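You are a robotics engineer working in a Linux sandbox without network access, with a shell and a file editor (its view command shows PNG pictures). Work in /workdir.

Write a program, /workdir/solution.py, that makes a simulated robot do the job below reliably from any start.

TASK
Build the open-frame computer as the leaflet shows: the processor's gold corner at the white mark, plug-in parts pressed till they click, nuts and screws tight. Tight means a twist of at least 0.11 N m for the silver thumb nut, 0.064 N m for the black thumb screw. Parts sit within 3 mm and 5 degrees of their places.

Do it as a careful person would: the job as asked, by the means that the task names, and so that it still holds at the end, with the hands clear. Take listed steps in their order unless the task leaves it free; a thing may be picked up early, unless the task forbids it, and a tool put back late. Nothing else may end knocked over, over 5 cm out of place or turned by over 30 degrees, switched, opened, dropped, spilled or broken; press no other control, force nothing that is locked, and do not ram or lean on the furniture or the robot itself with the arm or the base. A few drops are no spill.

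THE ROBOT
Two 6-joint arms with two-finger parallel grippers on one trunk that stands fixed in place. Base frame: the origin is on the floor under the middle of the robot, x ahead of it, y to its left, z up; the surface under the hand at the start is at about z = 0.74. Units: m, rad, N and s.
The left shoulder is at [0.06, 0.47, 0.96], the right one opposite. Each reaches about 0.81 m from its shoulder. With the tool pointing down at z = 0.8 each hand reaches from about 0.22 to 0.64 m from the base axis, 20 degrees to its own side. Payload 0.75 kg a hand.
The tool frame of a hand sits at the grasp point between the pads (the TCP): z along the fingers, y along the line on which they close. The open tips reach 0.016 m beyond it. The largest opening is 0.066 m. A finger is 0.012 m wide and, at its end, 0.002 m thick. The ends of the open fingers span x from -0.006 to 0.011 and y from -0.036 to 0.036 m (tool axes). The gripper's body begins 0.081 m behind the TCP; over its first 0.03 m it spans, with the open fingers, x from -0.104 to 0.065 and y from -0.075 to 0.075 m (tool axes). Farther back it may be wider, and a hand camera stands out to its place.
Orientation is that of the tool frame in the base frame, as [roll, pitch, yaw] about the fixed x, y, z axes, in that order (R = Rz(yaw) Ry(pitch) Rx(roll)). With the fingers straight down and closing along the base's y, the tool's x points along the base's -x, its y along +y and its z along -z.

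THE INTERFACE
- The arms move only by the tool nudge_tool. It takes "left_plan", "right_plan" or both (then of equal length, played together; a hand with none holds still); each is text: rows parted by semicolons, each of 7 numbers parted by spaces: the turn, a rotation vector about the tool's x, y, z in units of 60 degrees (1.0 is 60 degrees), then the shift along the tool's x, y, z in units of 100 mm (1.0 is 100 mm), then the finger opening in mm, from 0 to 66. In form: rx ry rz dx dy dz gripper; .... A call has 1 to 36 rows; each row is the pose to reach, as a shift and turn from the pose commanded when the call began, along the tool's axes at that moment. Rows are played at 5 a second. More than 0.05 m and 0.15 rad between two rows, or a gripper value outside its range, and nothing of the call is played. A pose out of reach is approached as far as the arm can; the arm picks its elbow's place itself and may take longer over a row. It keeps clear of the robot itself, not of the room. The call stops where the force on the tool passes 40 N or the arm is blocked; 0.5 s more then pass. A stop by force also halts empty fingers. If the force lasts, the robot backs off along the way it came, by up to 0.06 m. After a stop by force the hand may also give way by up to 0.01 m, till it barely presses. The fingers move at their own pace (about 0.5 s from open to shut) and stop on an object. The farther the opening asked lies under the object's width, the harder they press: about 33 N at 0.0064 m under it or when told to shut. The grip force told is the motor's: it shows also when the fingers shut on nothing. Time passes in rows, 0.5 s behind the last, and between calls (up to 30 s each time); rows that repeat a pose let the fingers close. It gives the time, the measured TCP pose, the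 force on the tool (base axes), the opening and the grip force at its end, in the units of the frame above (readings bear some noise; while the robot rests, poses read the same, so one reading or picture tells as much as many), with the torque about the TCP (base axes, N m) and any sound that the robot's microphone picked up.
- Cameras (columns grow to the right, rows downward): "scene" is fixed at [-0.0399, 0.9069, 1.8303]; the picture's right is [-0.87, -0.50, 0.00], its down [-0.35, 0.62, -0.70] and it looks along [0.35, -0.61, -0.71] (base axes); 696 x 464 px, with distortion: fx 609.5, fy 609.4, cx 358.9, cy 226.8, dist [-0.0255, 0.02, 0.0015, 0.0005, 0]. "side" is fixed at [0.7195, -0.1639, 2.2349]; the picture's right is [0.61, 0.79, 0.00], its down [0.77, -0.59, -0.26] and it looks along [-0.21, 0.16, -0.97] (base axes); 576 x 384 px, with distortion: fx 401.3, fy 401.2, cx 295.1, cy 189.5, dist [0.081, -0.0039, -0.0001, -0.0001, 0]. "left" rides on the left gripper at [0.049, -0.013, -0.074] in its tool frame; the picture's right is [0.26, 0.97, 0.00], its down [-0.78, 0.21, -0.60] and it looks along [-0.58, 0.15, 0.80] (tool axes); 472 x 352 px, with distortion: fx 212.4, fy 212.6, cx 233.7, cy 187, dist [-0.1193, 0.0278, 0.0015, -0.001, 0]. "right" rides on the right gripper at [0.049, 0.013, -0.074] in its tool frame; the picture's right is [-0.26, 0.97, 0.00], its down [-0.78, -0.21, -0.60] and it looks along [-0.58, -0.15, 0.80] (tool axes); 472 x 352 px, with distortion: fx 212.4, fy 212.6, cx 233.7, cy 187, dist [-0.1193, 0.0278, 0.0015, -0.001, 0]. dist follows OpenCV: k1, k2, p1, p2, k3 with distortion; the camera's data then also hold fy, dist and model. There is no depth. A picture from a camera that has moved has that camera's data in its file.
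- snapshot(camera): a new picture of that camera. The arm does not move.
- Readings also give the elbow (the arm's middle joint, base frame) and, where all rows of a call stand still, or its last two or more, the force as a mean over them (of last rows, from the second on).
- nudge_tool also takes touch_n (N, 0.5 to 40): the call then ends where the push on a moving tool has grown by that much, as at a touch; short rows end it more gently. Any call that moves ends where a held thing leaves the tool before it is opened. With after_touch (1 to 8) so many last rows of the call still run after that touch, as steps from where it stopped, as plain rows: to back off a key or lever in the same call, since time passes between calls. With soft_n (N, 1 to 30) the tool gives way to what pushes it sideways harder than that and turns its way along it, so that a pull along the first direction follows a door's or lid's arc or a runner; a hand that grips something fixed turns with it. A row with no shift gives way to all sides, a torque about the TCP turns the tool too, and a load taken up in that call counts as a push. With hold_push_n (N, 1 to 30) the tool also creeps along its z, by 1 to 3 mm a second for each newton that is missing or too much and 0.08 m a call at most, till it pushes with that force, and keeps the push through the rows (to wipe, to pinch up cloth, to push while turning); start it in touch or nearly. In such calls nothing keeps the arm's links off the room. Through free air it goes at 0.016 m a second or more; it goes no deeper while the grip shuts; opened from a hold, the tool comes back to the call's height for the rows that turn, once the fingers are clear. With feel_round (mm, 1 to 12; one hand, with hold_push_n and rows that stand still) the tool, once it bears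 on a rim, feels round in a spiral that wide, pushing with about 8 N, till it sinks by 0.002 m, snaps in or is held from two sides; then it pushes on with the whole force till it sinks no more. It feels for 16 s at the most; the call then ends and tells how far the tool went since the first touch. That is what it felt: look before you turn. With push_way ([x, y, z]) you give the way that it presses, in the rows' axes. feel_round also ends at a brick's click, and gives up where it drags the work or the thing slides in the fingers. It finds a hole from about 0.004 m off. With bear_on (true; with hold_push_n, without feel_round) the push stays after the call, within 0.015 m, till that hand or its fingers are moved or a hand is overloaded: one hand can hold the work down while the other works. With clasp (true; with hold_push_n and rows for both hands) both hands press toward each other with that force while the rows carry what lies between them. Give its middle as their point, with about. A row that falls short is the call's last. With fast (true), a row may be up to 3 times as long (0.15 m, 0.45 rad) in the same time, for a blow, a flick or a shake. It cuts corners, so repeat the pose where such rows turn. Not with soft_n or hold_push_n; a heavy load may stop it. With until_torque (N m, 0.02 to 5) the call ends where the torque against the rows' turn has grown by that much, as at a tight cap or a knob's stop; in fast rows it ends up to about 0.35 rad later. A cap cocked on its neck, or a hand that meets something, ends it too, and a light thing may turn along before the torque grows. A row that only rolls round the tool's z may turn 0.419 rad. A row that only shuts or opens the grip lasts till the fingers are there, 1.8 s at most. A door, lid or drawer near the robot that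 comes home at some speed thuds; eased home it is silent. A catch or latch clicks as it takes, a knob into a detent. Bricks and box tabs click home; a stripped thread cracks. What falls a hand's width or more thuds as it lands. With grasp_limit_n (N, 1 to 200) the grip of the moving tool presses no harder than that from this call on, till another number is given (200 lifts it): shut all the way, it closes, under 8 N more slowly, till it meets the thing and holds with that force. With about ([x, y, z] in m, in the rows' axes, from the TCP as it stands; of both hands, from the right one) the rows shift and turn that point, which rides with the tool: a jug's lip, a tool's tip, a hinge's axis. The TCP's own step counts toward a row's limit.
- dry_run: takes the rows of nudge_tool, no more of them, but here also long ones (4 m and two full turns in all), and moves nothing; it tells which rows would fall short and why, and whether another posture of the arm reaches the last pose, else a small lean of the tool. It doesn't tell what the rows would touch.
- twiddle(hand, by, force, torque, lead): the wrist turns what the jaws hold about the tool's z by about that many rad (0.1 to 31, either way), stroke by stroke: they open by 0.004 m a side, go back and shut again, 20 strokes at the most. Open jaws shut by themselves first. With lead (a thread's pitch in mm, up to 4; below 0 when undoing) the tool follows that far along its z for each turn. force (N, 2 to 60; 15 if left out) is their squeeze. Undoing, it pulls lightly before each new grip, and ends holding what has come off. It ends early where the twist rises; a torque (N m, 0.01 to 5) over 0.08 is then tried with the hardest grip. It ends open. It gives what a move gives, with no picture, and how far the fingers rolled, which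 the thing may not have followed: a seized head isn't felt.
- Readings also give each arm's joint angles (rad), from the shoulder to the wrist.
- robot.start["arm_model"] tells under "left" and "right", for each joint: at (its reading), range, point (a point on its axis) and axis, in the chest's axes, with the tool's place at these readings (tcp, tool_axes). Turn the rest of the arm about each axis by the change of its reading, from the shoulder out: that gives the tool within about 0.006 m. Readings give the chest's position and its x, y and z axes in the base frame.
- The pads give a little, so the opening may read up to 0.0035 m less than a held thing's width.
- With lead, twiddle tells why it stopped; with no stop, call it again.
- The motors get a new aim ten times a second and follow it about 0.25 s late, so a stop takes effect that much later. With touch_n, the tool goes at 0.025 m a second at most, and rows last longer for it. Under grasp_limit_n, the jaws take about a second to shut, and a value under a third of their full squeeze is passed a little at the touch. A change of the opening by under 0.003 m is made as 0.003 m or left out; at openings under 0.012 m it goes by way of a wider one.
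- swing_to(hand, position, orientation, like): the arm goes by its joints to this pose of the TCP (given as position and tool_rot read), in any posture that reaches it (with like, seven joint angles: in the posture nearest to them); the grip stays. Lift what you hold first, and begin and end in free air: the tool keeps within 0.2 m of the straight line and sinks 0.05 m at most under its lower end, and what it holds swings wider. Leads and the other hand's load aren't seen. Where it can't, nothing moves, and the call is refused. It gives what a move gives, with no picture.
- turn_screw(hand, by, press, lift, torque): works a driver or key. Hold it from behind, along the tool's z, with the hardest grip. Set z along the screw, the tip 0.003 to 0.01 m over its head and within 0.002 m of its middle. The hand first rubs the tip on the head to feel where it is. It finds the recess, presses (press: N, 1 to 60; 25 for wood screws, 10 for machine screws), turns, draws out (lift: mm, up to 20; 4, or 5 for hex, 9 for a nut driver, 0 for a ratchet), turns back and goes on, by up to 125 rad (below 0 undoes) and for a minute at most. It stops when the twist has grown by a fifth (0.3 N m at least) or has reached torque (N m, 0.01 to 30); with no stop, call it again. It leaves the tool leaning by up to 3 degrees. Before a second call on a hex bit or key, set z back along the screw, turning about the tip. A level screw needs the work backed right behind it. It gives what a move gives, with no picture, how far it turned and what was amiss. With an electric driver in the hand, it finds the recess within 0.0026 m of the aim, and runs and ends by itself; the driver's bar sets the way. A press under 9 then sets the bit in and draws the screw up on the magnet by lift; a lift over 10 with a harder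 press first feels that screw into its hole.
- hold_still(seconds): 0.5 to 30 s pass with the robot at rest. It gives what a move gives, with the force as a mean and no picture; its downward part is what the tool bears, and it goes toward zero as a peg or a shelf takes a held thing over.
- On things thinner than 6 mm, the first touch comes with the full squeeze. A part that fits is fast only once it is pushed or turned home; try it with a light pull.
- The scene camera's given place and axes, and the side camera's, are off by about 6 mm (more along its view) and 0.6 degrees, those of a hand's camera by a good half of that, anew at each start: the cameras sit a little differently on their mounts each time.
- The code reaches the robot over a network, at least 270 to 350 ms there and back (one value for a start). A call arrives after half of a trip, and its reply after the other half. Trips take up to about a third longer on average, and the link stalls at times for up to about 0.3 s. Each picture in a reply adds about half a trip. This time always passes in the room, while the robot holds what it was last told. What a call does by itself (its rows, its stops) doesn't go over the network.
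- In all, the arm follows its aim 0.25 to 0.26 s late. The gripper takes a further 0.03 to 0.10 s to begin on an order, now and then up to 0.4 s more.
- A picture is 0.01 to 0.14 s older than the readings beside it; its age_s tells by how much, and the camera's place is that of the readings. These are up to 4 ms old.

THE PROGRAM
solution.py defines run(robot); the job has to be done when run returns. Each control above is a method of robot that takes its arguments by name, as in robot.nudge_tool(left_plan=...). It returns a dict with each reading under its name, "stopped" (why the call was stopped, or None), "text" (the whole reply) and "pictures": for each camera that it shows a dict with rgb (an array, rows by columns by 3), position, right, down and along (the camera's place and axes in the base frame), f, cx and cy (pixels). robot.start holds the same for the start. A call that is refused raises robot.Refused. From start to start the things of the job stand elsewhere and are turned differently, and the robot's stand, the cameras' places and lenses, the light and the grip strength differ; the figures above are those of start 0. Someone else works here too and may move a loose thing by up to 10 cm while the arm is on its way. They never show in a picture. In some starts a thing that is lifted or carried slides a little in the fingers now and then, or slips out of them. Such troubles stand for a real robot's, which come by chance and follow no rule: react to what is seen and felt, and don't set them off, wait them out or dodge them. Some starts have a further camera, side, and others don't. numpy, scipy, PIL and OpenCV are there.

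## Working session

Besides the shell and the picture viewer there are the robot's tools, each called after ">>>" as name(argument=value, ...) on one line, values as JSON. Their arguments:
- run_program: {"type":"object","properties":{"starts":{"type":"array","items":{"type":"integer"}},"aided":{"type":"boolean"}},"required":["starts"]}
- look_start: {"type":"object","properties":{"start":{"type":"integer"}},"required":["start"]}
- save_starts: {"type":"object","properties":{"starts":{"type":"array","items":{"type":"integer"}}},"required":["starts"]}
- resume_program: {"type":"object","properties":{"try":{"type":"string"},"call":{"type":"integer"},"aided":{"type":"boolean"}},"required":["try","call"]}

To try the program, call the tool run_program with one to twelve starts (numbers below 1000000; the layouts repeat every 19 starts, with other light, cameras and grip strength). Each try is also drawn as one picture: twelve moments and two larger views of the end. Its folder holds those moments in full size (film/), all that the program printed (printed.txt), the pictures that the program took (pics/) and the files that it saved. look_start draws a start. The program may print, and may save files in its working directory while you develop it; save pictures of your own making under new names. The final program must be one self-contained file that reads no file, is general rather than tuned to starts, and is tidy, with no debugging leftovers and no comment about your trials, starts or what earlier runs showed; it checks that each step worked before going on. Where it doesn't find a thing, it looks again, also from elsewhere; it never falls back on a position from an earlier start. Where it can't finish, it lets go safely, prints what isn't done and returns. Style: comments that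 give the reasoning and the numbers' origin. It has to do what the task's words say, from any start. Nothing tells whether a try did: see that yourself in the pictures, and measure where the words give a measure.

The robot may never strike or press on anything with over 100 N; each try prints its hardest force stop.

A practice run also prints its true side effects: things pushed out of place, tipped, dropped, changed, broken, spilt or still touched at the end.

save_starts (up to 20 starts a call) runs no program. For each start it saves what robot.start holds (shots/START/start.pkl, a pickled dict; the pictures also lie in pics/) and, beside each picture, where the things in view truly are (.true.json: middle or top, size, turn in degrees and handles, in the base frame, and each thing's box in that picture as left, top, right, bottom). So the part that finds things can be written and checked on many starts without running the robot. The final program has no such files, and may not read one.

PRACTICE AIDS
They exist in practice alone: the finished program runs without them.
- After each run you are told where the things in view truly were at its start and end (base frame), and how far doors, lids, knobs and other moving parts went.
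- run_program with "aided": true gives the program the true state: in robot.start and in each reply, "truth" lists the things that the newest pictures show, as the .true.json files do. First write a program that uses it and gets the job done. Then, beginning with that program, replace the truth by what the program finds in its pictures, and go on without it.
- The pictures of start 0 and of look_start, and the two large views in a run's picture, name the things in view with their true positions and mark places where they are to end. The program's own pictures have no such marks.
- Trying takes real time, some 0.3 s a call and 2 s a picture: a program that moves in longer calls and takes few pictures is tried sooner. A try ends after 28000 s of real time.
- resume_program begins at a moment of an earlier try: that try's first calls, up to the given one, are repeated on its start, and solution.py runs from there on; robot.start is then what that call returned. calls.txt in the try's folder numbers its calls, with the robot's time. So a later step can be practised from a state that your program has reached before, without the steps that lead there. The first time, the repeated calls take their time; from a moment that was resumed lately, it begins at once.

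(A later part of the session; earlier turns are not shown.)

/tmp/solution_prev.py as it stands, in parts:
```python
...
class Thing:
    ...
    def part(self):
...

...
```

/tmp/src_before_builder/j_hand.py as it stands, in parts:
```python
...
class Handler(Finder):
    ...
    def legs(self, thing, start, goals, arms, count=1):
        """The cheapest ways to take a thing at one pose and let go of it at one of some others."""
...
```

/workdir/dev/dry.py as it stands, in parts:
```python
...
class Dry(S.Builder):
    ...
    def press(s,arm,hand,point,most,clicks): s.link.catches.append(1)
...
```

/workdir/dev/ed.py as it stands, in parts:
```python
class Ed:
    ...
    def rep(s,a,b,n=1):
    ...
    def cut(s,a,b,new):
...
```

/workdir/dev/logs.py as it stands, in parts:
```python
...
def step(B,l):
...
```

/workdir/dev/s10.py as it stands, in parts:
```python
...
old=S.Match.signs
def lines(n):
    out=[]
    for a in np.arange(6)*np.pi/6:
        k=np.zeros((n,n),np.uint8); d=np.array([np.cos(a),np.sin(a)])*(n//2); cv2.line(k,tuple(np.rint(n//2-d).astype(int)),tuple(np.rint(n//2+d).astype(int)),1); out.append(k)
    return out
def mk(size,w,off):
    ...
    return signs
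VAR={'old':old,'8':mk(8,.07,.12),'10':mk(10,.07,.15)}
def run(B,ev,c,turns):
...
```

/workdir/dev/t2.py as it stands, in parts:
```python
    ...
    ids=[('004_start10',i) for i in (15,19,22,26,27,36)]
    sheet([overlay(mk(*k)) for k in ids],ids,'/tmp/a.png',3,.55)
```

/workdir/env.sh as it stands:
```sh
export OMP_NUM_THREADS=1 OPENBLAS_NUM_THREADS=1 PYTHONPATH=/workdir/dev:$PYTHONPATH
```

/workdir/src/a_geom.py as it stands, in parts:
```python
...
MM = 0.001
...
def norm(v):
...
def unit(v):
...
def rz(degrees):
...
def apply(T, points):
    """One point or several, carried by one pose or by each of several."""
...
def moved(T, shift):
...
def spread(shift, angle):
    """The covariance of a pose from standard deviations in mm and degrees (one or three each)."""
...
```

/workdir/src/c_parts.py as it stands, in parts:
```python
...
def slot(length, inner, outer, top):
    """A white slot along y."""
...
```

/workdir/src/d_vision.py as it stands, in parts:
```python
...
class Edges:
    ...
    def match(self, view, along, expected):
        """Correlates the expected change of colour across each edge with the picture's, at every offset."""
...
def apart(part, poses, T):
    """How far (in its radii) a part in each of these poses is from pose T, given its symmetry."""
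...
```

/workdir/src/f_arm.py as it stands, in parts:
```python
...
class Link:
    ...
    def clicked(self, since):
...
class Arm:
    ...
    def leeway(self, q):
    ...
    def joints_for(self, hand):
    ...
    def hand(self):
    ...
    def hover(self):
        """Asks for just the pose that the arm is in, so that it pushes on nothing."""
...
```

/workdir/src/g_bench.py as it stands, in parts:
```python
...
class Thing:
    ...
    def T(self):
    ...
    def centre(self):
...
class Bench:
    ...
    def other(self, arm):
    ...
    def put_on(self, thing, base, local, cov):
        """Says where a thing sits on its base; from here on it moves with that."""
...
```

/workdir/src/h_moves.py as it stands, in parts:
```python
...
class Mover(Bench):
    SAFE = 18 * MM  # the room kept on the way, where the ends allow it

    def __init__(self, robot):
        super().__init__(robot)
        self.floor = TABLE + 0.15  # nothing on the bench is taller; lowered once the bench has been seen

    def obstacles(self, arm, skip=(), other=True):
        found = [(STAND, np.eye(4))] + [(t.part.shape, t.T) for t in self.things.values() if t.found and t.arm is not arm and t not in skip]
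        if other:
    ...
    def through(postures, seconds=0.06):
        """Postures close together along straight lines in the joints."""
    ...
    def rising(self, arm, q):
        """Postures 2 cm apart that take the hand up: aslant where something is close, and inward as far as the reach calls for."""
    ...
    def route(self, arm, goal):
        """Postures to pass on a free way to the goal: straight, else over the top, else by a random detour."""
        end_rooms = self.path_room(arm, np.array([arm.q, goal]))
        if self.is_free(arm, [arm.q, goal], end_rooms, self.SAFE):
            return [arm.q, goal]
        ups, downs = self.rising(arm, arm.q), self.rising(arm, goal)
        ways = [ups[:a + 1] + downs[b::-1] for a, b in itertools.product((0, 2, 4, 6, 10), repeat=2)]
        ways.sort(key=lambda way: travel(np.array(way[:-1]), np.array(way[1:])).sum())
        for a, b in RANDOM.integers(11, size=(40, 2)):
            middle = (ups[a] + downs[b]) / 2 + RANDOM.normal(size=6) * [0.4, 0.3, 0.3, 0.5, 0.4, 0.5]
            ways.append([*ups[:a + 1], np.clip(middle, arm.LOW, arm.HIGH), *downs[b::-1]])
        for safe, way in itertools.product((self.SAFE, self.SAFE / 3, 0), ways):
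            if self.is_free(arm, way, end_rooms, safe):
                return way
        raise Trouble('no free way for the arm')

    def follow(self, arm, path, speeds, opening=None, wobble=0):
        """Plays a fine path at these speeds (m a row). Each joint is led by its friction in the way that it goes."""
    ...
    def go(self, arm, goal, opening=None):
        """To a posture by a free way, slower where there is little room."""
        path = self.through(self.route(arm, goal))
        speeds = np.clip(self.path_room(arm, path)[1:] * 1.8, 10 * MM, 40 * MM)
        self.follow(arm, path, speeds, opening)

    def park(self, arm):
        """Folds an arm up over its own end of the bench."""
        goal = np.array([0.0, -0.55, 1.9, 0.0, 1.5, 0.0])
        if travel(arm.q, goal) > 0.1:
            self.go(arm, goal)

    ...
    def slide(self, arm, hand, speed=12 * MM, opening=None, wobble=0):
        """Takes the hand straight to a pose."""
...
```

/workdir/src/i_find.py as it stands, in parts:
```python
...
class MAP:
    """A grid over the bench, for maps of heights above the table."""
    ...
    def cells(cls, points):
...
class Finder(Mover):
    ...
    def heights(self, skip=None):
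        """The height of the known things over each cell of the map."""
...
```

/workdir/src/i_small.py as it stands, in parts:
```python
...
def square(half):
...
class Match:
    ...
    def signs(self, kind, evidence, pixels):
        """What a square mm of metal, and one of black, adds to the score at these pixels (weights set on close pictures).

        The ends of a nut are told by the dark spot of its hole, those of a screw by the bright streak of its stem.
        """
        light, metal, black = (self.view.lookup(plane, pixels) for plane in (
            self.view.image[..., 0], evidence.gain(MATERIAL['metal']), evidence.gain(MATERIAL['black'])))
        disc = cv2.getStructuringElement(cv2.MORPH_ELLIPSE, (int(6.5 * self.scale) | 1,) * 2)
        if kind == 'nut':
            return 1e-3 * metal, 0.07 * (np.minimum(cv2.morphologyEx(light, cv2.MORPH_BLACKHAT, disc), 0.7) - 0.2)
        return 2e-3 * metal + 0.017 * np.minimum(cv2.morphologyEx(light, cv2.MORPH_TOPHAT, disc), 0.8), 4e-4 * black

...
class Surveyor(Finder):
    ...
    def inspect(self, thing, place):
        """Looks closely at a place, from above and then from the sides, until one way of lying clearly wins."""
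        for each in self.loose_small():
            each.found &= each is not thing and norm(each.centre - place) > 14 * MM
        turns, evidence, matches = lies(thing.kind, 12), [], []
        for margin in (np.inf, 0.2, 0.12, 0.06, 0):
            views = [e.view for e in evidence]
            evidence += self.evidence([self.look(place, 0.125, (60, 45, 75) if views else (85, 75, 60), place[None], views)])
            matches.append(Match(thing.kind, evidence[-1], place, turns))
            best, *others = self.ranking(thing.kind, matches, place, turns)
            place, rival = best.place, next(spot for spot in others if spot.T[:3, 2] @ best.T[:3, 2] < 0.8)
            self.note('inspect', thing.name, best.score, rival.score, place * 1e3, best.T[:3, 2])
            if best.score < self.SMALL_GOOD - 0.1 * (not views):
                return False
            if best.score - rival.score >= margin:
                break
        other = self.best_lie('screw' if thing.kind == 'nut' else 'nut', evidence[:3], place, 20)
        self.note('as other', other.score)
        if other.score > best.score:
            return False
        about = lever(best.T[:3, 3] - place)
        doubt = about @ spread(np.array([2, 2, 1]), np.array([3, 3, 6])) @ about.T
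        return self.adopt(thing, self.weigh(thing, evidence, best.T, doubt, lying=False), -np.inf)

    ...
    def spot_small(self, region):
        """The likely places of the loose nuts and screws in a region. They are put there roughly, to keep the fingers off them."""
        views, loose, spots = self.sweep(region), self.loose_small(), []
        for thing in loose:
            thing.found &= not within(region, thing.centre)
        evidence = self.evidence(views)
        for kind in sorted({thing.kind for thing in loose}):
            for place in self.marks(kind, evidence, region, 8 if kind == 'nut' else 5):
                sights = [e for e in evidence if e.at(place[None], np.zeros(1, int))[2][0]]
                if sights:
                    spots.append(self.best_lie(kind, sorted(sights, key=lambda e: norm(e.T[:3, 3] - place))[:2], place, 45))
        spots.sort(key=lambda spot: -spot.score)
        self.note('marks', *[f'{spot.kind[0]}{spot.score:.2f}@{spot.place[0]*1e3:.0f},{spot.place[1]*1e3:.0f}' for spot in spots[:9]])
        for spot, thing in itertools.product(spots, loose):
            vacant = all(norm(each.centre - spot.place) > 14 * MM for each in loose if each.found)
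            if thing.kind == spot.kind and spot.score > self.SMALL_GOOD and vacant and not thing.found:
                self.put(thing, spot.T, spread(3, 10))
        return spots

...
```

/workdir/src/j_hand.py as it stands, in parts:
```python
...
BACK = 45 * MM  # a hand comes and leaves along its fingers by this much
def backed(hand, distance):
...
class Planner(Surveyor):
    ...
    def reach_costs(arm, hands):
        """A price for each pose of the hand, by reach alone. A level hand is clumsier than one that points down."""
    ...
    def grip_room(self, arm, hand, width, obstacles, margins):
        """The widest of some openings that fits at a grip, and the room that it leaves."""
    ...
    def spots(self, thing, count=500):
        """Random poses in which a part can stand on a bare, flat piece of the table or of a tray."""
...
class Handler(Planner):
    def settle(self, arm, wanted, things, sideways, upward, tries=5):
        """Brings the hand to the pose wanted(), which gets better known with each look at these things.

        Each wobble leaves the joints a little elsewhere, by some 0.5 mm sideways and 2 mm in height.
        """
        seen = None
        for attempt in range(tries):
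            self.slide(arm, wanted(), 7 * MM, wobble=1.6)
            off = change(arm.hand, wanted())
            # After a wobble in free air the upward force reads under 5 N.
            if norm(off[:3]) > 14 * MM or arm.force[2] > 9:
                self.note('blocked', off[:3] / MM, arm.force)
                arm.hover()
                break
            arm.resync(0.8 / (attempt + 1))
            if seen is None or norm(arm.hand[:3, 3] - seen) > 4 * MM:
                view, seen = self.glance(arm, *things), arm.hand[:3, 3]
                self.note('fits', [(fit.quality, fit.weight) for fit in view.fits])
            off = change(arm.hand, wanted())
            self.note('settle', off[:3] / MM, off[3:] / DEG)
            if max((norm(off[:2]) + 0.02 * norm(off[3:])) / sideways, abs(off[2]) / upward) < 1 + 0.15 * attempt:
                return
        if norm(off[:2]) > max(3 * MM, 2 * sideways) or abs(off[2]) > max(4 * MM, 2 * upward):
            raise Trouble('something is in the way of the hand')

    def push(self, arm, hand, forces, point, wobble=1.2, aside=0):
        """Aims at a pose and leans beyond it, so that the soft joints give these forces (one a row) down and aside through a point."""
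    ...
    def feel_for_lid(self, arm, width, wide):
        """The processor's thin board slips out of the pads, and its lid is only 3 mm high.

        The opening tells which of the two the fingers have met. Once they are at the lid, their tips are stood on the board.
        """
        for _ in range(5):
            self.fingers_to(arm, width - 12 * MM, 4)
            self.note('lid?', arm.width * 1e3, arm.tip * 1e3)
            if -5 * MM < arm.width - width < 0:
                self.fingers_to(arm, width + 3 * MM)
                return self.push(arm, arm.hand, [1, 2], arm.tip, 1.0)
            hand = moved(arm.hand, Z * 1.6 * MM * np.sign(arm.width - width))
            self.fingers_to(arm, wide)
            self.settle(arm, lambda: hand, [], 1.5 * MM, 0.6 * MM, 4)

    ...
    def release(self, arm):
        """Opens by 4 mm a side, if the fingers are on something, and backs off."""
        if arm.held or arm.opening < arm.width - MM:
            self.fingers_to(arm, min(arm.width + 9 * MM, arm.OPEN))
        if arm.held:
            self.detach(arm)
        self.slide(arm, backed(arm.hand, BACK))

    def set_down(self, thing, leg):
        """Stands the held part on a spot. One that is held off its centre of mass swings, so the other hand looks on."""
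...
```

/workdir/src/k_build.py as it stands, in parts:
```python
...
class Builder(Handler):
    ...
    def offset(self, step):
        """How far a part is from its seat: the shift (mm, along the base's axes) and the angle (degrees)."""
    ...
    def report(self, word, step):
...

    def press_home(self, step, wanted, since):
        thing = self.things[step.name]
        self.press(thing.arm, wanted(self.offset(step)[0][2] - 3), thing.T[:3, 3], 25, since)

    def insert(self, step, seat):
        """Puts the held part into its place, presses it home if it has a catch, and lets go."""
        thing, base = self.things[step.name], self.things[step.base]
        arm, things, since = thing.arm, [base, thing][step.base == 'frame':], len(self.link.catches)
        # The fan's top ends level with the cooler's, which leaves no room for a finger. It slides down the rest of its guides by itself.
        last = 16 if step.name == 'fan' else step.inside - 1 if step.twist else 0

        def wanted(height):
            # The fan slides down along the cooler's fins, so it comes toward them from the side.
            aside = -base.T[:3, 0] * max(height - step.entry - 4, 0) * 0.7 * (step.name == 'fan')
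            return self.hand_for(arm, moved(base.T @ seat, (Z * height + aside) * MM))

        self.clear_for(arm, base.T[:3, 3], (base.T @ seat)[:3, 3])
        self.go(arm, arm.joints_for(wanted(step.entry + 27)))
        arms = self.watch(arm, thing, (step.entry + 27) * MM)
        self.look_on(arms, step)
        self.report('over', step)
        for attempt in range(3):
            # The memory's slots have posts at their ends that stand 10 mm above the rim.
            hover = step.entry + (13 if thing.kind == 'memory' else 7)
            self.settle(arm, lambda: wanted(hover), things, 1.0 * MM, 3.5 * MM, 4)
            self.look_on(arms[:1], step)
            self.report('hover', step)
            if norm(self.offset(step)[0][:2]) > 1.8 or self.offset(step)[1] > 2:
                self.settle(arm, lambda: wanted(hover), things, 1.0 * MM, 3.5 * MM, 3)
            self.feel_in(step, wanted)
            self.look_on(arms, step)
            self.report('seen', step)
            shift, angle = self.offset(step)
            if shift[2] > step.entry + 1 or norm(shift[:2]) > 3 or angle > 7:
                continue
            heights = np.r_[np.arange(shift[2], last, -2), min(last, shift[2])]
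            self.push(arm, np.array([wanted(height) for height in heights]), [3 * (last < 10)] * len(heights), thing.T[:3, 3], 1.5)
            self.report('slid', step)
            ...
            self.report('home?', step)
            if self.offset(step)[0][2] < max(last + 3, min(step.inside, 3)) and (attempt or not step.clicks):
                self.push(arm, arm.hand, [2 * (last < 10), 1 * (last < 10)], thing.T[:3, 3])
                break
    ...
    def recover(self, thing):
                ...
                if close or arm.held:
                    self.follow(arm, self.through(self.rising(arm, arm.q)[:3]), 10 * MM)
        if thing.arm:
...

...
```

```bash
cd /workdir/dev; . ../env.sh; python3 - <<'E'
s=open('s10.py').read()
i=s.index('def lines'); j=s.index('def mk')
s=s[:i]+'''def lines(n):
    g=S.square(n//2)
    return [np.uint8((np.abs(g@[np.cos(a),np.sin(a)])<.6)&(np.linalg.norm(g,axis=-1)<n/2)) for a in np.arange(6)*np.pi/6]
'''+s[j:]
s=s.replace("VAR={'old':old,'8':mk(8,.07,.12),'10':mk(10,.07,.15)}","VAR={'8':mk(8,.07,.12),'11':mk(11,.07,.15),'8b':mk(8,.05,.05)}")
open('s10.py','w').write(s)
E
(timeout 500 python3 s10.py 0 > /tmp/o0 2>&1 &) ; timeout 500 python3 s10.py 1 > /tmp/o1 2>&1; sleep 20; cat /tmp/o0 /tmp/o1 | cut -c1-200
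```

```text
113 8  12/3 15/10 t90 a90 |  33/4 31/7 32/7 29/5 t90 a90
113 11  13/1 23/7 t15 a0 |  36/3 27/0 29/4 27/2 t90 a90
113 8b  12/3 16/9 t90 a90 |  34/1 25/2 28/4 27/4 t90 a90
57 nut t0 y112 | 130/30 124/40 123/41 t0 a0 | 127/30 121/40 121/41 t0 a0 | 118/30 113/39 114/40 t0 a0
57 nut t48 y-22 | 59/16 79/9 63/11 t47 a105 | 58/16 78/9 62/11 t47 a105 | 55/5 73/10 59/10 t47 a105
57 scr t90 y115 | 8 0 0 | 12 0 0 | 9 0 0
62 nut t0 y-87 | 153/50 142/39 140/38 t0 a0 | 150/50 139/39 137/38 t0 a0 | 143/50 133/40 131/39 t0 a0
62 nut t90 y4 | 23/3 24/7 33/12 t90 a90 | 23/0 15/5 27/11 t90 a90 | 24/4 24/7 33/10 t90 a90
62 scr t90 y-13 | 23 0 0 | 24 0 0 | 24 0 0
64 nut t90 y-92 | 62/24 46/17 47/16 t90 a180 | 62/24 46/17 46/16 t90 a180 | 62/17 46/16 47/17 t90 a180
64 scr t90 y3 | 17 0 0 | 17 0 0 | 18 0 0
66 nut t0 y134 | 164/47 147/52 144/46 t0 a0 | 161/47 144/52 141/46 t0 a0 | 153/48 137/51 134/46 t0 a0
61 nut t14 y-5 | 84/14 101/27 101/31 t15 a119 | 82/14 98/27 99/31 t15 a119 | 79/15 93/32 94/33 t15 a119
61 scr t90 y149 | 7 17 0 | 9 16 0 | 8 21 0
63 nut t0 y-96 | 137/49 132/50 132/44 t0 a0 | 135/49 130/50 130/44 t0 a0 | 129/48 124/48 124/43 t0 a0
63 scr t90 y166 | 14 0 4 | 19 0 3 | 15 0 1
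65 nut t0 y-95 | 145/40 133/41 129/42 t0 a0 | 142/40 131/41 126/42 t0 a0 | 135/40 124/40 120/42 t0 a0
65 nut t90 y-92 | 51/14 54/16 55/18 t90 a180 | 51/9 53/18 54/20 t90 a180 | 51/10 53/8 55/11 t90 a180
65 scr t90 y-50 | 5 0 0 | 5 0 0 | 6 0 0
72 nut t0 y-90 | 170/48 144/49 137/47 t0 a0 | 168/48 142/49 135/47 t0 a0 | 160/47 134/48 128/46 t0 a0
72 scr t90 y129 | 12 0 0 | 11 0 0 | 12 0 0
```

```bash
cd /workdir; . ./env.sh; python3 - <<'E'
import sys; sys.path.insert(0,'dev')
from ed import Ed
e=Ed('i_small.py')
e.rep('''        disc = cv2.getStructuringElement(cv2.MORPH_ELLIPSE, (int(6.5 * self.scale) | 1,) * 2)
        if kind == 'nut':
            return 1e-3 * metal, 0.07 * (np.minimum(cv2.morphologyEx(light, cv2.MORPH_BLACKHAT, disc), 0.7) - 0.2)
''','''        if kind == 'nut':  # Unlike a thin shadow, a hole is darker than what lies on both sides of it along any line.
            grid = square(int(4 * self.scale))
            lines = (np.abs(grid @ rz(np.arange(0, 180, 30))[:, :2, 0].T) < 0.6) & ((grid ** 2).sum(-1) < len(grid) ** 2 / 4)[..., None]
            spot = np.min([cv2.morphologyEx(light, cv2.MORPH_BLACKHAT, np.uint8(line)) for line in lines.T], 0)
            return 1e-3 * metal, 0.07 * (np.minimum(spot, 0.7) - 0.12)
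        disc = cv2.getStructuringElement(cv2.MORPH_ELLIPSE, (int(6.5 * self.scale) | 1,) * 2)
''')
e.rep("self.SMALL_GOOD - 0.1 * (not views):","self.SMALL_GOOD - 0.1 / len(evidence):")
e.rep('''        spots.sort(key=lambda spot: -spot.score)
''','''        spots = [spot for spot in sorted(spots, key=lambda spot: -spot.score)
                 if all(other.score < spot.score + 0.15 or norm(other.place - spot.place) > 14 * MM for other in spots)]
''')
e=Ed('h_moves.py')
e.rep("SAFE = 18 * MM  # the room kept on the way, where the ends allow it","SAFE = 24 * MM  # the room kept on the way, where the ends allow it: a moving hand strays by a centimetre or more")
e.rep("[1:] * 1.8, 10 * MM, 40 * MM)","[1:] * 1.5, 10 * MM, 40 * MM)")
e.rep("(self.SAFE, self.SAFE / 3, 0), ways)","(self.SAFE, self.SAFE / 2, self.SAFE / 4, 0), ways)")
e.rep('''    def park(self, arm):''','''    def rise(self, arm):
        self.follow(arm, self.through(self.rising(arm, arm.q)[:3]), 10 * MM)

    def park(self, arm):''')
e=Ed('j_hand.py')
e.rep('''        seen = None
        for attempt''','''        seen, slack = None, 3.5
        for attempt''')
e.rep('''                arm.hover()
                break
''','''                arm.hover()
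                slack = 2
                break
''')
e.rep("if norm(off[:2]) > max(3 * MM, 2 * sideways) or abs(off[2]) > max(4 * MM, 2 * upward):","if norm(off[:2]) > slack * max(1.5 * MM, sideways) or abs(off[2]) > slack * max(2 * MM, upward):")
e.rep("hand = moved(arm.hand, Z * 1.6 * MM * np.sign(arm.width - width))","hand = moved(arm.hand, Z * (1.6 if arm.width > width else -2.4) * MM)")
e.rep('''        self.slide(arm, backed(arm.hand, BACK))

    def set_down''','''        if arm.leeway(arm.joints_for(backed(arm.hand, BACK))) > -0.1:
            self.slide(arm, backed(arm.hand, BACK))
        else:
            self.rise(arm)

    def set_down''')
e=Ed('k_build.py')
e.rep("self.follow(arm, self.through(self.rising(arm, arm.q)[:3]), 10 * MM)","self.rise(arm)")
e.cut("    def press_home(","    def insert(",'''    def press_home(self, step, wanted, since):
        """Presses a held part till it clicks. One that sticks on the bevel beside its slot is rocked across the slot.

        The rocking grows slowly, so that the part creeps into the slot before it can slide off the rim.
        """
        thing = self.things[step.name]
        arm, n = thing.arm, np.arange(25)
        # A torque of more than some 0.3 N m would prise the fingers apart.
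        across = unit(arm.hand[:3, 1] * [1, 1, 0]) * 0.3 / max((arm.tip - thing.T[:3, 3])[2], 27 * MM)
        for k, share in enumerate((0, 0.6, 0.85, 1, 1)):
            if share:
                sway = np.sin(n * np.pi / 4) * np.linspace(share - 0.3, share, len(n))
                with contextlib.suppress(Stopped):
                    self.push(arm, wanted(self.offset(step)[0][2] - 1), np.minimum(5 + 3 * n, 10), thing.T[:3, 3], aside=across * sway[:, None])
                self.report('rocked', step)
            shift = self.offset(step)[0]
            astray = norm(shift[:2]) > 3.5
            self.press(arm, wanted(shift[2] - 3), thing.T[:3, 3], 0 if astray else 20 + 1.5 * k, since)
            if astray or self.link.clicked(since):
                return

''')
e.rep('''        for attempt in range(3):
            # The memory's''','''        # A part that is in but has not clicked is left to the fingertips only after more tries; a memory module might fall over.
        patience = 5 if thing.kind == 'memory' else int(step.clicks)
        for attempt in range(patience + 3):
            # The memory's''')
e.rep("if shift[2] > step.entry + 1 or norm","if shift[2] > step.entry + 1 + 2 * step.clicks or norm")
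e.rep('''            if self.offset(step)[0][2] < max(last + 3, min(step.inside, 3)) and (attempt or not step.clicks):
''','''            shift = self.offset(step)[0]
            if shift[2] < max(last + 3, min(step.inside, 3)) and norm(shift[:2]) < 3 + last / 5 and attempt >= patience:
''')
E
echo '{"cap": 450}' > dev/skip.json; python3 dev/build.py dev/wrap.py dev/x7.py; cat dev/dry.py | head -70; (timeout 280 python3 -u dev/dry.py 5 all > /tmp/d5 2>&1 &); timeout 280 python3 -u dev/dry.py 18 all > /tmp/d18 2>&1; sleep 5; tail -25 /tmp/d5 /tmp/d18 | cut -c1-200
```

```text
NO ATTR reshape 598
2750 lines
"""dry.py layouts [steps]: the whole job on an ideal robot without pictures"""
from logs import *
import os, types, traceback
from mock import Mock
P=pickle.load(open('/workdir/dev/poses.pkl','rb'))
class Ideal(Mock):
    def __init__(s,n): super().__init__(n); s.o['stopped']=None; s.o['text']=''; s.B=None; s.bias={'left':np.zeros(6),'right':np.zeros(6)}
    def nudge_tool(s,**kw):
        o=dict(super().nudge_tool(**kw))
        for a in s.B.arms:
            q=a.ik(S.changed(s.cmd[a.side],s.bias[a.side])); T=a.fk(q+a.sag(q)); o[a.side+'_position']=T[:3,3]; o[a.side+'_tool_rot']=S.Rotation.from_matrix(T[:3,:3]).as_euler('xyz')
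            o[a.side+'_width']=max(o[a.side+'_width'], s.B.holding.get(a.side,0)); o[a.side+'_contact_force']=o[a.side+'_wrist_torque']=np.zeros(3)
        if getattr(s,'tw',0):
            for a in s.B.arms:
                if a.side+'_plan' in kw: o[a.side+'_width']=max(s.tw,o[a.side+'_width'])
            if 'until_torque' in kw:
                s.n+=1
                if s.n>6:
                    o['stopped']='torque'
                    for a in s.B.arms:
                        if a.side+'_plan' in kw:
                            aim=S.changed(s.cmd[a.side],s.bias[a.side]); s.cmd[a.side]=S.pose(S.Rotation.from_euler('xyz',o[a.side+'_tool_rot']).as_matrix(),o[a.side+'_position']); s.bias[a.side]=S.change(s.cmd[a.side],aim)
        return o
    def twiddle(s,**kw):
        o=s.nudge_tool(); o['text']='twist'; return o
class Dry(S.Builder):
    verbose=False
    def __init__(s,n):
        r=Ideal(n); super().__init__(r); r.B=s; s.holding={}; s.floor=S.TABLE; s.clutter=np.zeros(S.MAP.SHAPE,np.float32); s.r=r
        for a in s.arms: r.cmd[a.side]=a.command
        T=truth(n)
        for k,t in s.things.items():
            p=P[n].get(k,T.get(k))
            if p is not None and t.kind=='screw' and os.environ.get('FLIP') and abs(p[2,2])<.5: p=S.turned(p,S.Z*np.pi,S.apply(p,t.part.shape.centre))
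            if p is not None: s.put(t,p,S.spread(1,1))
    def note(s,*w):
        if s.verbose or w[0] in('LEG','TROUBLE','twist'): print('  ',round(s.r.o['t']),*[np.round(x,2) if isinstance(x,(float,np.ndarray)) else x for x in w])
    def glance(s,arm,*things):
        s.r.pics+=1; return types.SimpleNamespace(fits=[types.SimpleNamespace(quality=.5,weight=50) for t in things],T=arm.hand@arm.mount.value)
    def confirm(s,*a): pass
    def find_gold(s,*a): pass
    def fix(s,a): a.hover=lambda: a.play([a.ik(a.command)-(a.sag(a.q) if a.reply['stopped'] else 0)])
    def push(s,arm,hand,forces,point,wobble=1.2): super().push(arm,hand,np.zeros(len(forces)),point,wobble)
    def pick(s,thing,leg): s.w=leg.grip.width; super().pick(thing,leg)
    def fingers_to(s,arm,opening,rows=2):
        s.holding[arm.side]=s.w-.001 if rows==4 else 0; super().fingers_to(arm,opening,rows)
    def find_swing(s,thing,grip,angles,arms): thing.estimate.value=S.inv(grip)
    def inspect(s,thing,place): thing.found=True; return True
    def find_again(s,step): s.things[step.name].found=True
    def tighten(s,step): s.r.tw=s.things[step.name].part.grips[0].width-.001; s.r.n=0; super().tighten(step); s.r.tw=0
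    def feel_in(s,step,wanted): s.slide(s.things[step.name].arm,wanted(step.inside-1))
    def press(s,arm,hand,point,most,clicks): s.link.catches.append(1)
if __name__=='__main__':
    for n in map(int,sys.argv[1].split(',')):
        B=Dry(n); print('== layout',n); B.verbose=len(sys.argv)>3
        for st in S.STEPS:
            if len(sys.argv)>2 and sys.argv[2]!='all' and not any(k in st.name for k in sys.argv[2].split(',')):
                B.put_on(B.things[st.name],B.things[st.base],st.seat,S.spread(1,1)); continue
            t=time.time()
            try: B.install(st)
            except S.Trouble as e:
                print('  TROUBLE',st.name,e)
                for a in B.arms:
                    if a.held: B.detach(a); B.holding[a.side]=0
                B.put_on(B.things[st.name],B.things[st.base],st.seat,S.spread(1,1))
            print('  cpu %.1f'%(time.time()-t),st.name)
        print('sim',round(B.r.o['t']),'calls',B.r.calls,'pics',B.r.pics)tail: option used in invalid context -- 2
```

```bash
cd /workdir; sed -i 's/def push(s,arm,hand,forces,point,wobble=1.2): super().push(arm,hand,np.zeros(len(forces)),point,wobble)/def push(s,arm,hand,forces,point,wobble=1.2,aside=0): super().push(arm,hand,np.zeros(len(forces)),point,wobble)/' dev/dry.py; for f in /tmp/d5 /tmp/d18; do grep -v LEG $f | cut -c1-150 | tr '\n' ';' | cut -c1-1500; echo; done
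```

```text
== layout 5;  cpu 3.3 processor;  cpu 3.5 socket frame;   143 twist right [-0. -0. -1.] [-0.01  0.   -0.01] [0.81 0.52 1.75 0.   0.87 1.6 ];  cpu 6.2 nut 1;   305 twist right [ 0. -0. -1.] [ 0.   -0.01 -0.01] [ 0.94  0.7   1.41 -0.    1.03  1.72];  cpu 6.9 nut 2;  cpu 6.0 heat shield;  cpu 3.9 memory 1;  cpu 4.1 memory 2;  cpu 23.9 cooler;  cpu 4.2 fan;  cpu 3.0 sound card;  cpu 9.0 graphics card;

== layout 18;  cpu 3.5 processor;  cpu 3.8 socket frame;   154 twist left [ 0.  0. -1.] [ 0.01  0.   -0.  ] [-1.09  0.83  1.15  0.    1.16 -0.04];  cpu 10.4 nut 1;   324 twist left [-0.  0. -1.] [-0.01  0.01 -0.  ] [-1.    0.6   1.6  -0.    0.94  1.09];  cpu 5.7 nut 2;  cpu 3.3 heat shield;  cpu 3.3 memory 1;  cpu 2.3 memory 2;cooler: no way to take the cooler to its place; trying again;   542 TROUBLE cooler no way to take the cooler to its place;cooler: no way to take the cooler to its place; trying again;   544 TROUBLE cooler no way to take the cooler to its place;cooler: no way to take the cooler to its place; trying again;   547 TROUBLE cooler no way to take the cooler to its place;cooler: no way to take the cooler to its place; trying again;   549 TROUBLE cooler no way to take the cooler to its place;cooler: no way to take the cooler to its place; trying again;   551 TROUBLE cooler no way to take the cooler to its place;cooler: no way to take the cooler to its place; trying again;   553 TROUBLE cooler no way to take the cooler to its place;cooler: no way to take the cooler to its place; trying again;   555 TROUBLE cooler no way to take the cooler to its place;  TROUBLE cooler the cooler could not be fitted;  cpu 3.8 cooler;  cpu 3.7 fan;  cpu 2.4 sound card;  cpu 2.6 graphics card;   742 twist right [-0. -0. -1.] [ 0.01 -0.01  0.01] [ 0.85  0.66  1.15 -0.    1.33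 -0.99];  cpu 9.8 screw 1;   908 twist right [-0. -0. -1.] [ 0.01 -0.01  0.01] [ 0.76  0.86  0.78 -0.    1.5  
```

```bash
cd /workdir; . ./env.sh; tail -n 5 /tmp/d5 | cut -c1-200; tail -n 4 /tmp/d18 | cut -c1-200; (for n in 0 2 4 6 8 10 12 14 16 18; do timeout 150 python3 -u dev/dry.py $n cooler,fan,graphics,screw,nut > /tmp/d$n 2>&1; done &) ; for n in 1 3 5 7 9 11 13 15 17; do timeout 150 python3 -u dev/dry.py $n cooler,fan,graphics,screw,nut > /tmp/d$n 2>&1; done; sleep 30
```

```text
   721 LEG sound card right 0.58 True [-0.01  0.14 -0.99] [ 0.    0.13 -0.99] [ 0.51 -0.15  0.76] [0. 0. 1.] True
  cpu 3.0 sound card
   760 LEG graphics card right 18.8 False [ 0.46 -0.37 -0.81] [-0.05  0.04 -1.  ] [ 0.55 -0.37  0.82] [ 0. -1.  0.] False
   808 LEG graphics card right 1.61 True [ 0.51  0.61 -0.61] [ 0.    0.61 -0.79] [ 0.44 -0.12  0.76] [0. 0. 1.] True
  cpu 9.0 graphics card
  cpu 13.8 screw 2
   1020 LEG disk left 0.28 True [-0.01 -0.02 -1.  ] [ 0.  0. -1.] [0.42 0.2  0.75] [0. 0. 1.] True
  cpu 2.2 disk
sim 1056 calls 369 pics 175
Still running in the background as job /tmp/bash_jobs.1000/bacdb4aa82ad (pid 11057).
```

```bash
cd /workdir; cat > dev/dsum.py <<'E'
import re
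for n in range(19):
    L=open(f'/tmp/d{n}').read().split('\n'); out=[]; legs=[]
    for l in L:
        m=re.match(r'\s+\d+ LEG (\D+?(?: \d)?) (left|right) ([\d.]+)',l)
        if m: legs.append(m.group(2)[0]+'%.0f'%float(m.group(3)))
        if 'TROUBLE' in l and l.strip()[0]!='T': legs.append('!'+l.split()[-4][:5])
        m=re.match(r'\s+cpu ([\d.]+) (.*)',l)
        if m: out.append(m.group(2)[:3]+':'+','.join(legs[:5])); legs=[]
    print(n,' '.join(out),legs or '', '' if any(l.startswith('sim') for l in L) else 'UNFINISHED')
E
python3 dev/dsum.py
```

```text
0 nut:r3 nut:r1 coo:l17,l14,l8,l2 fan:l1 gra:r9,r1 scr:r2 scr:r2  
1 nut:r1 nut:r1 coo:l12,l8,l2 fan:l1 gra:r6,r2 scr:r3 scr:r1  
2 nut:r1 nut:r1 coo:l1 fan:!fan,!fan,!fan,!fan,!fan gra:r9,r1 scr:r8,r2 scr:r4  
3 nut:r1 nut:r2 coo:!coole,!coole,!coole,!coole,!coole fan:l0 gra:r10,r1 scr:r1 scr:r3  
4 nut:r3 nut:r1 coo:l34,l17,l12,l6,l1 fan:l1 gra:r6,r1 scr:r2 scr:r16  
5 nut:r2 nut:r1 coo:l13,!way,l13,l9,l2 fan:l1 gra:r19,r1 scr:r9 scr:r3  
6 nut:r1 nut:r1 coo:l1 fan:l2 gra:r8,r1 scr:r6 scr:r2  
7 nut:r8,r2 nut:r1 coo:l25,l18,l11,l6,l1 fan:l1 gra:r10,r1 scr:r2 scr:r2  
8 nut:r7,r2 nut:r1 coo:l1 fan:l1 gra:r6,r1 scr:r2 scr:r4  
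9 nut:r7,r2 nut:r1 coo:l13,l7,l2 fan:l1 gra:!card,!card,!card,!card,!card scr:r8 scr:r2  
10 nut:r7,r2 nut:r1 coo:l1 fan:!fan,!fan,!fan,!fan,!fan gra:r1 scr:r7 scr:r1  
11 nut:r1 nut:r1 coo:!coole,!coole,!coole,!coole,!coole fan:l1 gra:r1 scr:r6 scr:r4  
12 nut:r1 nut:r1 coo:l18,l16,l7,l2 fan:l1 gra:r9,r1 scr:r15 scr:r1  
13 nut:r1 nut:r1 coo:l18,l17,l12,l2 fan:l1 gra:!card,!card,!card,!card,!card scr:r2 scr:r2  
14 nut:r1 nut:r2 coo:l24,l18,l9,l2 fan:l0 gra:r10,r2 scr:r17,r2 scr:r1  
15 nut:r1 nut:r2 coo:l17,r9,r2 fan:l0 gra:r9,r2 scr:r3 scr:r2  
16 nut:r1 nut:r1 coo:l33,l33,l11,l6,l1 fan:l1 gra:r13,r1 scr:r2 scr:r4  
17 nut:r3 nut:r2 coo:!coole,!coole,!coole,!coole,!coole fan:l0 gra:r1 ['!screw'] UNFINISHED
18 nut:r7 nut:r2 coo:!coole,!coole,!coole,!coole,!coole fan:l0 gra:r1 scr:r5 scr:r5  
```

```bash
cd /workdir/dev; . ../env.sh; cat > why.py <<'E'
"""why.py layout:name ... : best first grips and what limits their room"""
from dry import *
np.set_printoptions(suppress=True,precision=2,linewidth=200)
for a in sys.argv[1:]:
    n,name=a.split(':'); name=name.replace('_',' '); B=Dry(int(n))
    for st in S.STEPS:
        if st.name==name: break
        B.put_on(B.things[st.name],B.things[st.base],st.seat,S.spread(1,1))
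    th=B.things[name]; print('==',a,th.centre.round(3),'up',th.T[2,:3],'yaw x',th.T[:2,0],'z',th.T[:2,2], 'low', (S.apply(th.T,th.part.cloud)[:,2].min()*1e3).round(1))
    res=[]
    names={id(t.part.shape):k for k,t in B.things.items()}
    for arm in B.arms:
        H=th.T@np.array([g.hand for g in th.part.grips]); c=B.reach_costs(arm,H); obs=B.obstacles(arm,[th],other=False)+[(th.part.shape,th.T)]
        print(arm.side,'reachable',np.isfinite(c).sum(),'of',len(c))
        for k in np.nonzero(np.isfinite(c))[0]:
            g=th.part.grips[k]; room,op=B.grip_room(arm,H[k],g.width,obs,(10,7,5,3)); res.append((room,arm,k,c[k]+g.price,op,H[k],obs))
    for room,arm,k,c,op,h,obs in sorted(res,key=lambda r:-r[0])[:4]:
        g=th.part.grips[k]; per=sorted((round(1e3*B.grip_room(arm,h,op,[o],[0])[0],1),names.get(id(o[0]),'stand')) for o in obs)[:2]
        print('  %s k%d room %.1f cost %.1f open %.0f'%(arm.side,k,room*1e3,c,op*1e3),h[:3,2],(S.apply(g.hand,S.TIP)*1e3).round(),per,'none',round(1e3*B.grip_room(arm,h,op,[],[0])[0],1))
E
timeout 300 python3 why.py 18:cooler 3:cooler 11:cooler 17:cooler 2:fan 10:fan 9:graphics_card 13:graphics_card; cat /tmp/d17 | tail -n 6 | cut -c1-200
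```

```text
== 18:cooler [0.54 0.44 0.79] up [ 0.9  -0.02 -0.44] yaw x [-0.04 -0.44] z [-0.04 -0.9 ] low 743.3
left reachable 38 of 122
right reachable 0 of 122
  left k103 room 7.2 cost 1.5 open 54 [ 0.04  0.38 -0.93] [-5.  0.  5.] [(np.float64(7.2), 'cooler'), (np.float64(22.0), 'cloth')] none 22.0
  left k105 room 6.8 cost 1.3 open 54 [ 0.03  0.25 -0.97] [-5.  0.  6.] [(np.float64(6.8), 'cooler'), (np.float64(22.0), 'cloth')] none 22.0
  left k101 room 6.5 cost 1.8 open 54 [ 0.04  0.49 -0.87] [-5.  0.  5.] [(np.float64(6.5), 'cooler'), (np.float64(22.0), 'cloth')] none 22.0
  left k107 room 6.5 cost 1.2 open 54 [ 0.03  0.12 -0.99] [-5.  0.  7.] [(np.float64(6.5), 'cooler'), (np.float64(22.0), 'cloth')] none 22.0
== 3:cooler [0.55 0.46 0.79] up [ 0.95 -0.03 -0.3 ] yaw x [-0.16 -0.26] z [-0.42 -0.85] low 742.1
left reachable 20 of 122
right reachable 0 of 122
  left k103 room 7.2 cost 1.6 open 54 [ 0.13  0.2  -0.97] [-5.  0.  5.] [(np.float64(7.2), 'cooler'), (np.float64(22.0), 'cloth')] none 22.0
  left k105 room 6.8 cost 1.4 open 54 [ 0.07  0.08 -0.99] [-5.  0.  6.] [(np.float64(6.8), 'cooler'), (np.float64(22.0), 'cloth')] none 22.0
  left k101 room 6.5 cost 1.8 open 54 [ 0.18  0.31 -0.93] [-5.  0.  5.] [(np.float64(6.5), 'cooler'), (np.float64(22.0), 'cloth')] none 22.0
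  left k107 room 6.5 cost 1.4 open 54 [ 0.01 -0.04 -1.  ] [-5.  0.  7.] [(np.float64(6.5), 'cooler'), (np.float64(22.0), 'cloth')] none 22.0
== 11:cooler [0.57 0.37 0.79] up [ 0.96 -0.   -0.28] yaw x [-0.22  0.18] z [-0.75  0.6 ] low 744.3
left reachable 12 of 122
right reachable 0 of 122
  left k103 room 7.2 cost 1.9 open 54 [ 0.16 -0.13 -0.98] [-5.  0.  5.] [(np.float64(7.2), 'cooler'), (np.float64(22.0), 'cloth')] none 22.0
  left k105 room 6.8 cost 2.1 open 54 [ 0.06 -0.05 -1.  ] [-5.  0.  6.] [(np.float64(6.8), 'cooler'), (np.float64(22.0), 'cloth')] none 22.0
  left k101 room 6.5 cost 2.1 open 54 [ 0.26 -0.21 -0.94] [-5.  0.  5.] [(np.float64(6.5), 'cooler'), (np.float64(22.0), 'cloth')] none 22.0
  left k107 room 6.5 cost 2.9 open 54 [-0.04  0.03 -1.  ] [-5.  0.  7.] [(np.float64(6.5), 'cooler'), (np.float64(22.0), 'cloth')] none 22.0
== 17:cooler [0.53 0.43 0.8 ] up [ 0.96 -0.05 -0.29] yaw x [-0.25  0.15] z [-0.9   0.33] low 746.2
left reachable 14 of 122
right reachable 0 of 122
  left k103 room 7.2 cost 2.0 open 54 [ 0.19 -0.12 -0.97] [-5.  0.  5.] [(np.float64(7.2), 'cooler'), (np.float64(22.0), 'cloth')] none 22.0
  left k105 room 6.8 cost 2.0 open 54 [ 0.07 -0.08 -0.99] [-5.  0.  6.] [(np.float64(6.8), 'cooler'), (np.float64(22.0), 'cloth')] none 22.0
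  left k101 room 6.5 cost 2.2 open 54 [ 0.31 -0.17 -0.94] [-5.  0.  5.] [(np.float64(6.5), 'cooler'), (np.float64(22.0), 'cloth')] none 22.0
  left k107 room 6.5 cost 2.1 open 54 [-0.06 -0.03 -1.  ] [-5.  0.  7.] [(np.float64(6.5), 'cooler'), (np.float64(22.0), 'cloth')] none 22.0
== 2:fan [0.6  0.32 0.76] up [ 0.99 -0.16  0.07] yaw x [0.16 0.05] z [-0.66  0.75] low 741.9
left reachable 0 of 26
right reachable 0 of 26
== 10:fan [0.6  0.43 0.78] up [-0.95  0.07 -0.3 ] yaw x [0.3  0.07] z [-0.85 -0.44] low 748.2
left reachable 0 of 26
right reachable 0 of 26
== 9:graphics_card [ 0.56 -0.28  0.76] up [ 1.    0.07 -0.  ] yaw x [0.07 0.02] z [ 0.33 -0.94] low 739.5
left reachable 0 of 208
right reachable 19 of 208
  right k186 room -2.7 cost 4.8 open 16 [ 0.17  0.43 -0.89] [   4. -111.  103.] [(np.float64(-2.7), 'graphics card'), (np.float64(0.4), 'cloth')] none 0.4
  right k187 room -5.4 cost 4.4 open 16 [ 0.17  0.43 -0.89] [   4. -111.  103.] [(np.float64(-5.4), 'graphics card'), (np.float64(-0.8), 'cloth')] none -0.8
  right k192 room -5.6 cost 4.4 open 22 [ 0.28  0.46 -0.84] [   4. -112.  103.] [(np.float64(-5.6), 'graphics card'), (np.float64(-0.8), 'cloth')] none -0.8
  right k184 room -7.4 cost 4.7 open 22 [ 0.4  -0.22 -0.89] [   4. -111.  107.] [(np.float64(-7.4), 'graphics card'), (np.float64(-0.4), 'cloth')] none -0.4
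== 13:graphics_card [ 0.59 -0.27  0.76] up [ 1.    0.01 -0.08] yaw x [0.08 0.  ] z [ 0.99 -0.06] low 739.8
left reachable 0 of 208
right reachable 10 of 208
  right k178 room -4.4 cost 4.1 open 22 [ 0.28  0.22 -0.94] [   4. -111.  107.] [(np.float64(-4.4), 'graphics card'), (np.float64(0.4), 'cloth')] none 0.4
  right k183 room -6.0 cost 4.1 open 8 [ 0.28  0.22 -0.94] [   4. -111.  107.] [(np.float64(-6.0), 'graphics card'), (np.float64(1.2), 'cloth')] none 1.2
  right k184 room -7.4 cost 4.1 open 22 [ 0.29  0.34 -0.9 ] [   4. -111.  107.] [(np.float64(-7.4), 'graphics card'), (np.float64(0.1), 'cloth')] none 0.1
  right k190 room -9.7 cost 4.2 open 16 [ 0.3   0.45 -0.84] [   4. -112.  107.] [(np.float64(-9.7), 'graphics card'), (np.float64(0.6), 'cloth')] none 0.6
   343 LEG fan left 0.42 True [ 0.02 -0.12 -0.99] [ 0.   -0.13 -0.99] [0.27 0.04 0.83] [0. 0. 1.] True
  cpu 2.8 fan
   387 LEG graphics card right 0.97 True [ 0.    0.38 -0.92] [ 0.    0.38 -0.92] [0.4  0.03 0.76] [0. 0. 1.] True
  cpu 2.5 graphics card
screw 1: no way to take the screw to its place; trying again
   427 TROUBLE screw 1 no way to take the screw to its place
```

```bash
cd /workdir/dev; . ../env.sh; cat > top.py <<'E'
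"""top.py layout:step ... : height maps, with the spots for that part"""
from dry import *
import cv2
ims=[]
for a in sys.argv[1:]:
    n,name=a.split(':'); name=name.replace('_',' '); B=Dry(int(n))
    for st in S.STEPS:
        if st.name==name: break
        B.put_on(B.things[st.name],B.things[st.base],st.seat,S.spread(1,1))
    th=B.things[name]; H=B.heights(); im=cv2.applyColorMap(np.uint8(np.clip(np.sqrt(H/.13),0,1)*255),cv2.COLORMAP_TURBO)
    im=cv2.resize(im,None,fx=2,fy=2,interpolation=cv2.INTER_NEAREST)
    sp=B.spots(th) if th.part.stands else []
    for T in sp:
        i,j=S.MAP.cells(S.apply(T,th.part.centre)); cv2.circle(im,(int(2*j),int(2*i)),1,(255,255,255) if abs(T[2,2])>.9 else (0,255,0),-1)
    for arm in B.arms:
        i,j=(arm.shoulder[:2]-S.MAP.LOW)/.003; cv2.circle(im,(int(2*j),int(2*i)),400,(200,200,200),1)
    im=np.ascontiguousarray(im[30:480,50:-50][::-1,::-1]); cv2.putText(im,f'{a} spots {len(sp)}',(5,16),0,.6,(255,255,255),1); ims.append(im)
while len(ims)%2: ims.append(ims[0]*0)
cv2.imwrite('/tmp/a.png',np.vstack([np.hstack(ims[i:i+2]) for i in range(0,len(ims),2)]))
E
timeout 200 python3 top.py 18:cooler 11:cooler 4:cooler 2:fan
```

```text
(no output)
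```

View /tmp/a.png

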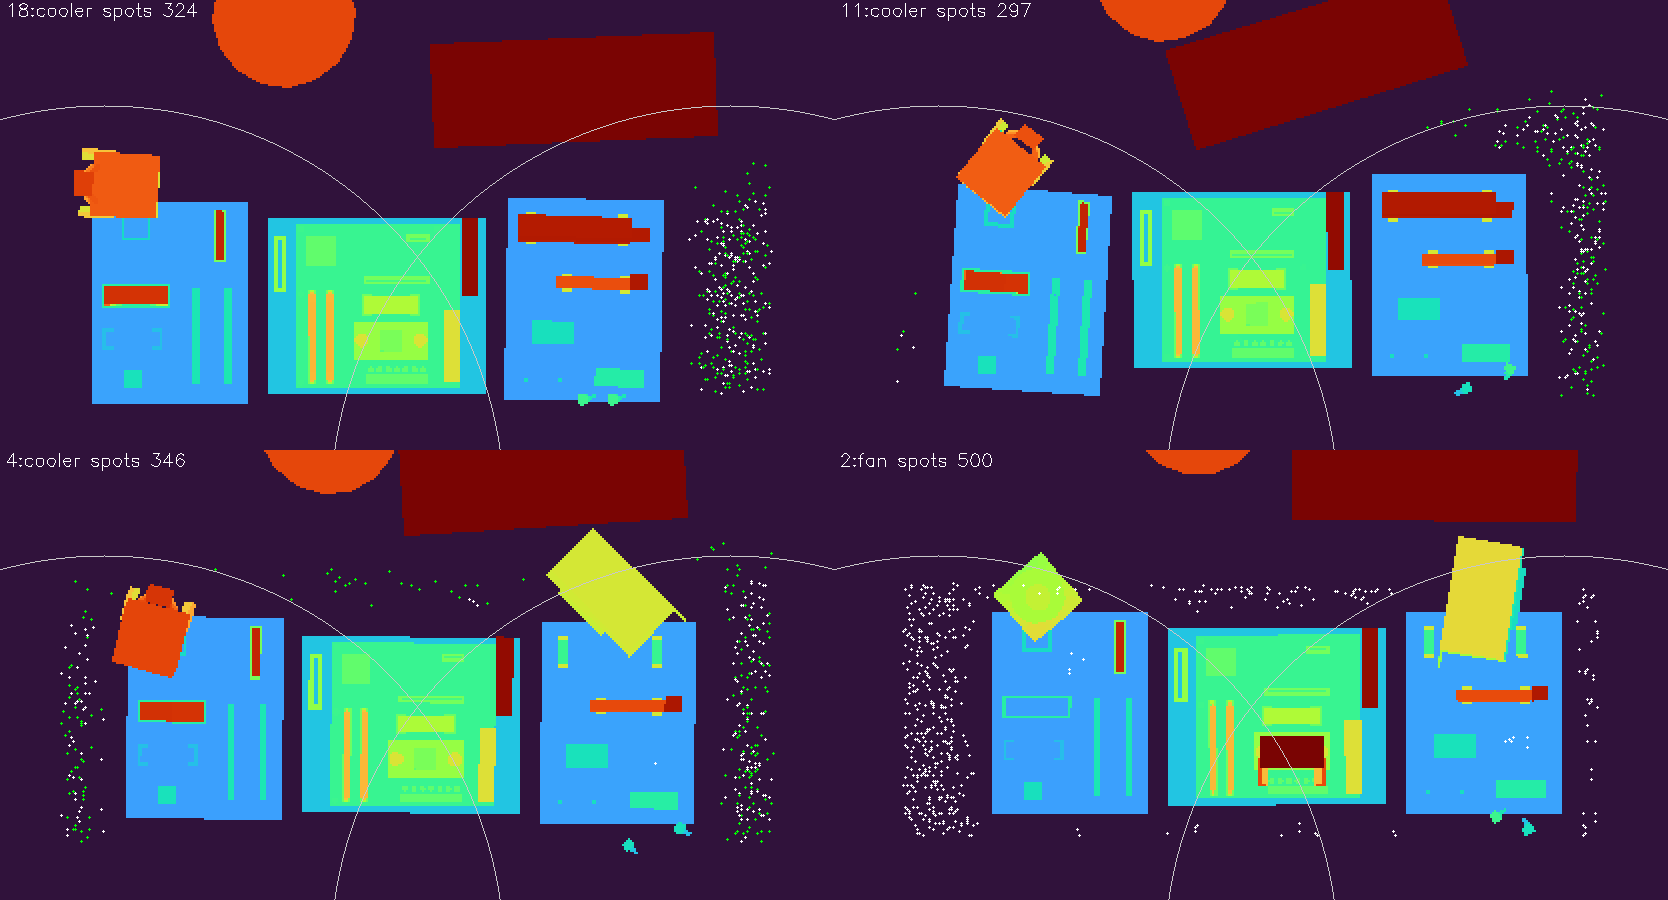

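```bash
cd /workdir; . ./env.sh; ls shots/3/pics shots/11/pics | head -30; python3 - <<'E'
import cv2,glob,numpy as np
ims=[]
for n in (3,11,17,18,15,1):
    f=glob.glob(f'/workdir/shots/{n}/pics/*scene.png')[0]; im=cv2.imread(f); im=cv2.resize(im,(560,373)); cv2.putText(im,str(n),(5,20),0,.7,(0,255,255),2); ims.append(im)
cv2.imwrite('/tmp/a.png',np.vstack([np.hstack(ims[:3]),np.hstack(ims[3:])]))
E
```

```text
shots/11/pics:
000_left.json
000_left.png
000_left.true.json
000_right.json
000_right.png
000_right.true.json
000_scene.json
000_scene.png
000_scene.true.json
000_side.json
000_side.png
000_side.true.json

shots/3/pics:
000_left.json
000_left.png
000_left.true.json
000_right.json
000_right.png
000_right.true.json
000_scene.json
000_scene.png
000_scene.true.json
000_side.json
000_side.png
000_side.true.json
```

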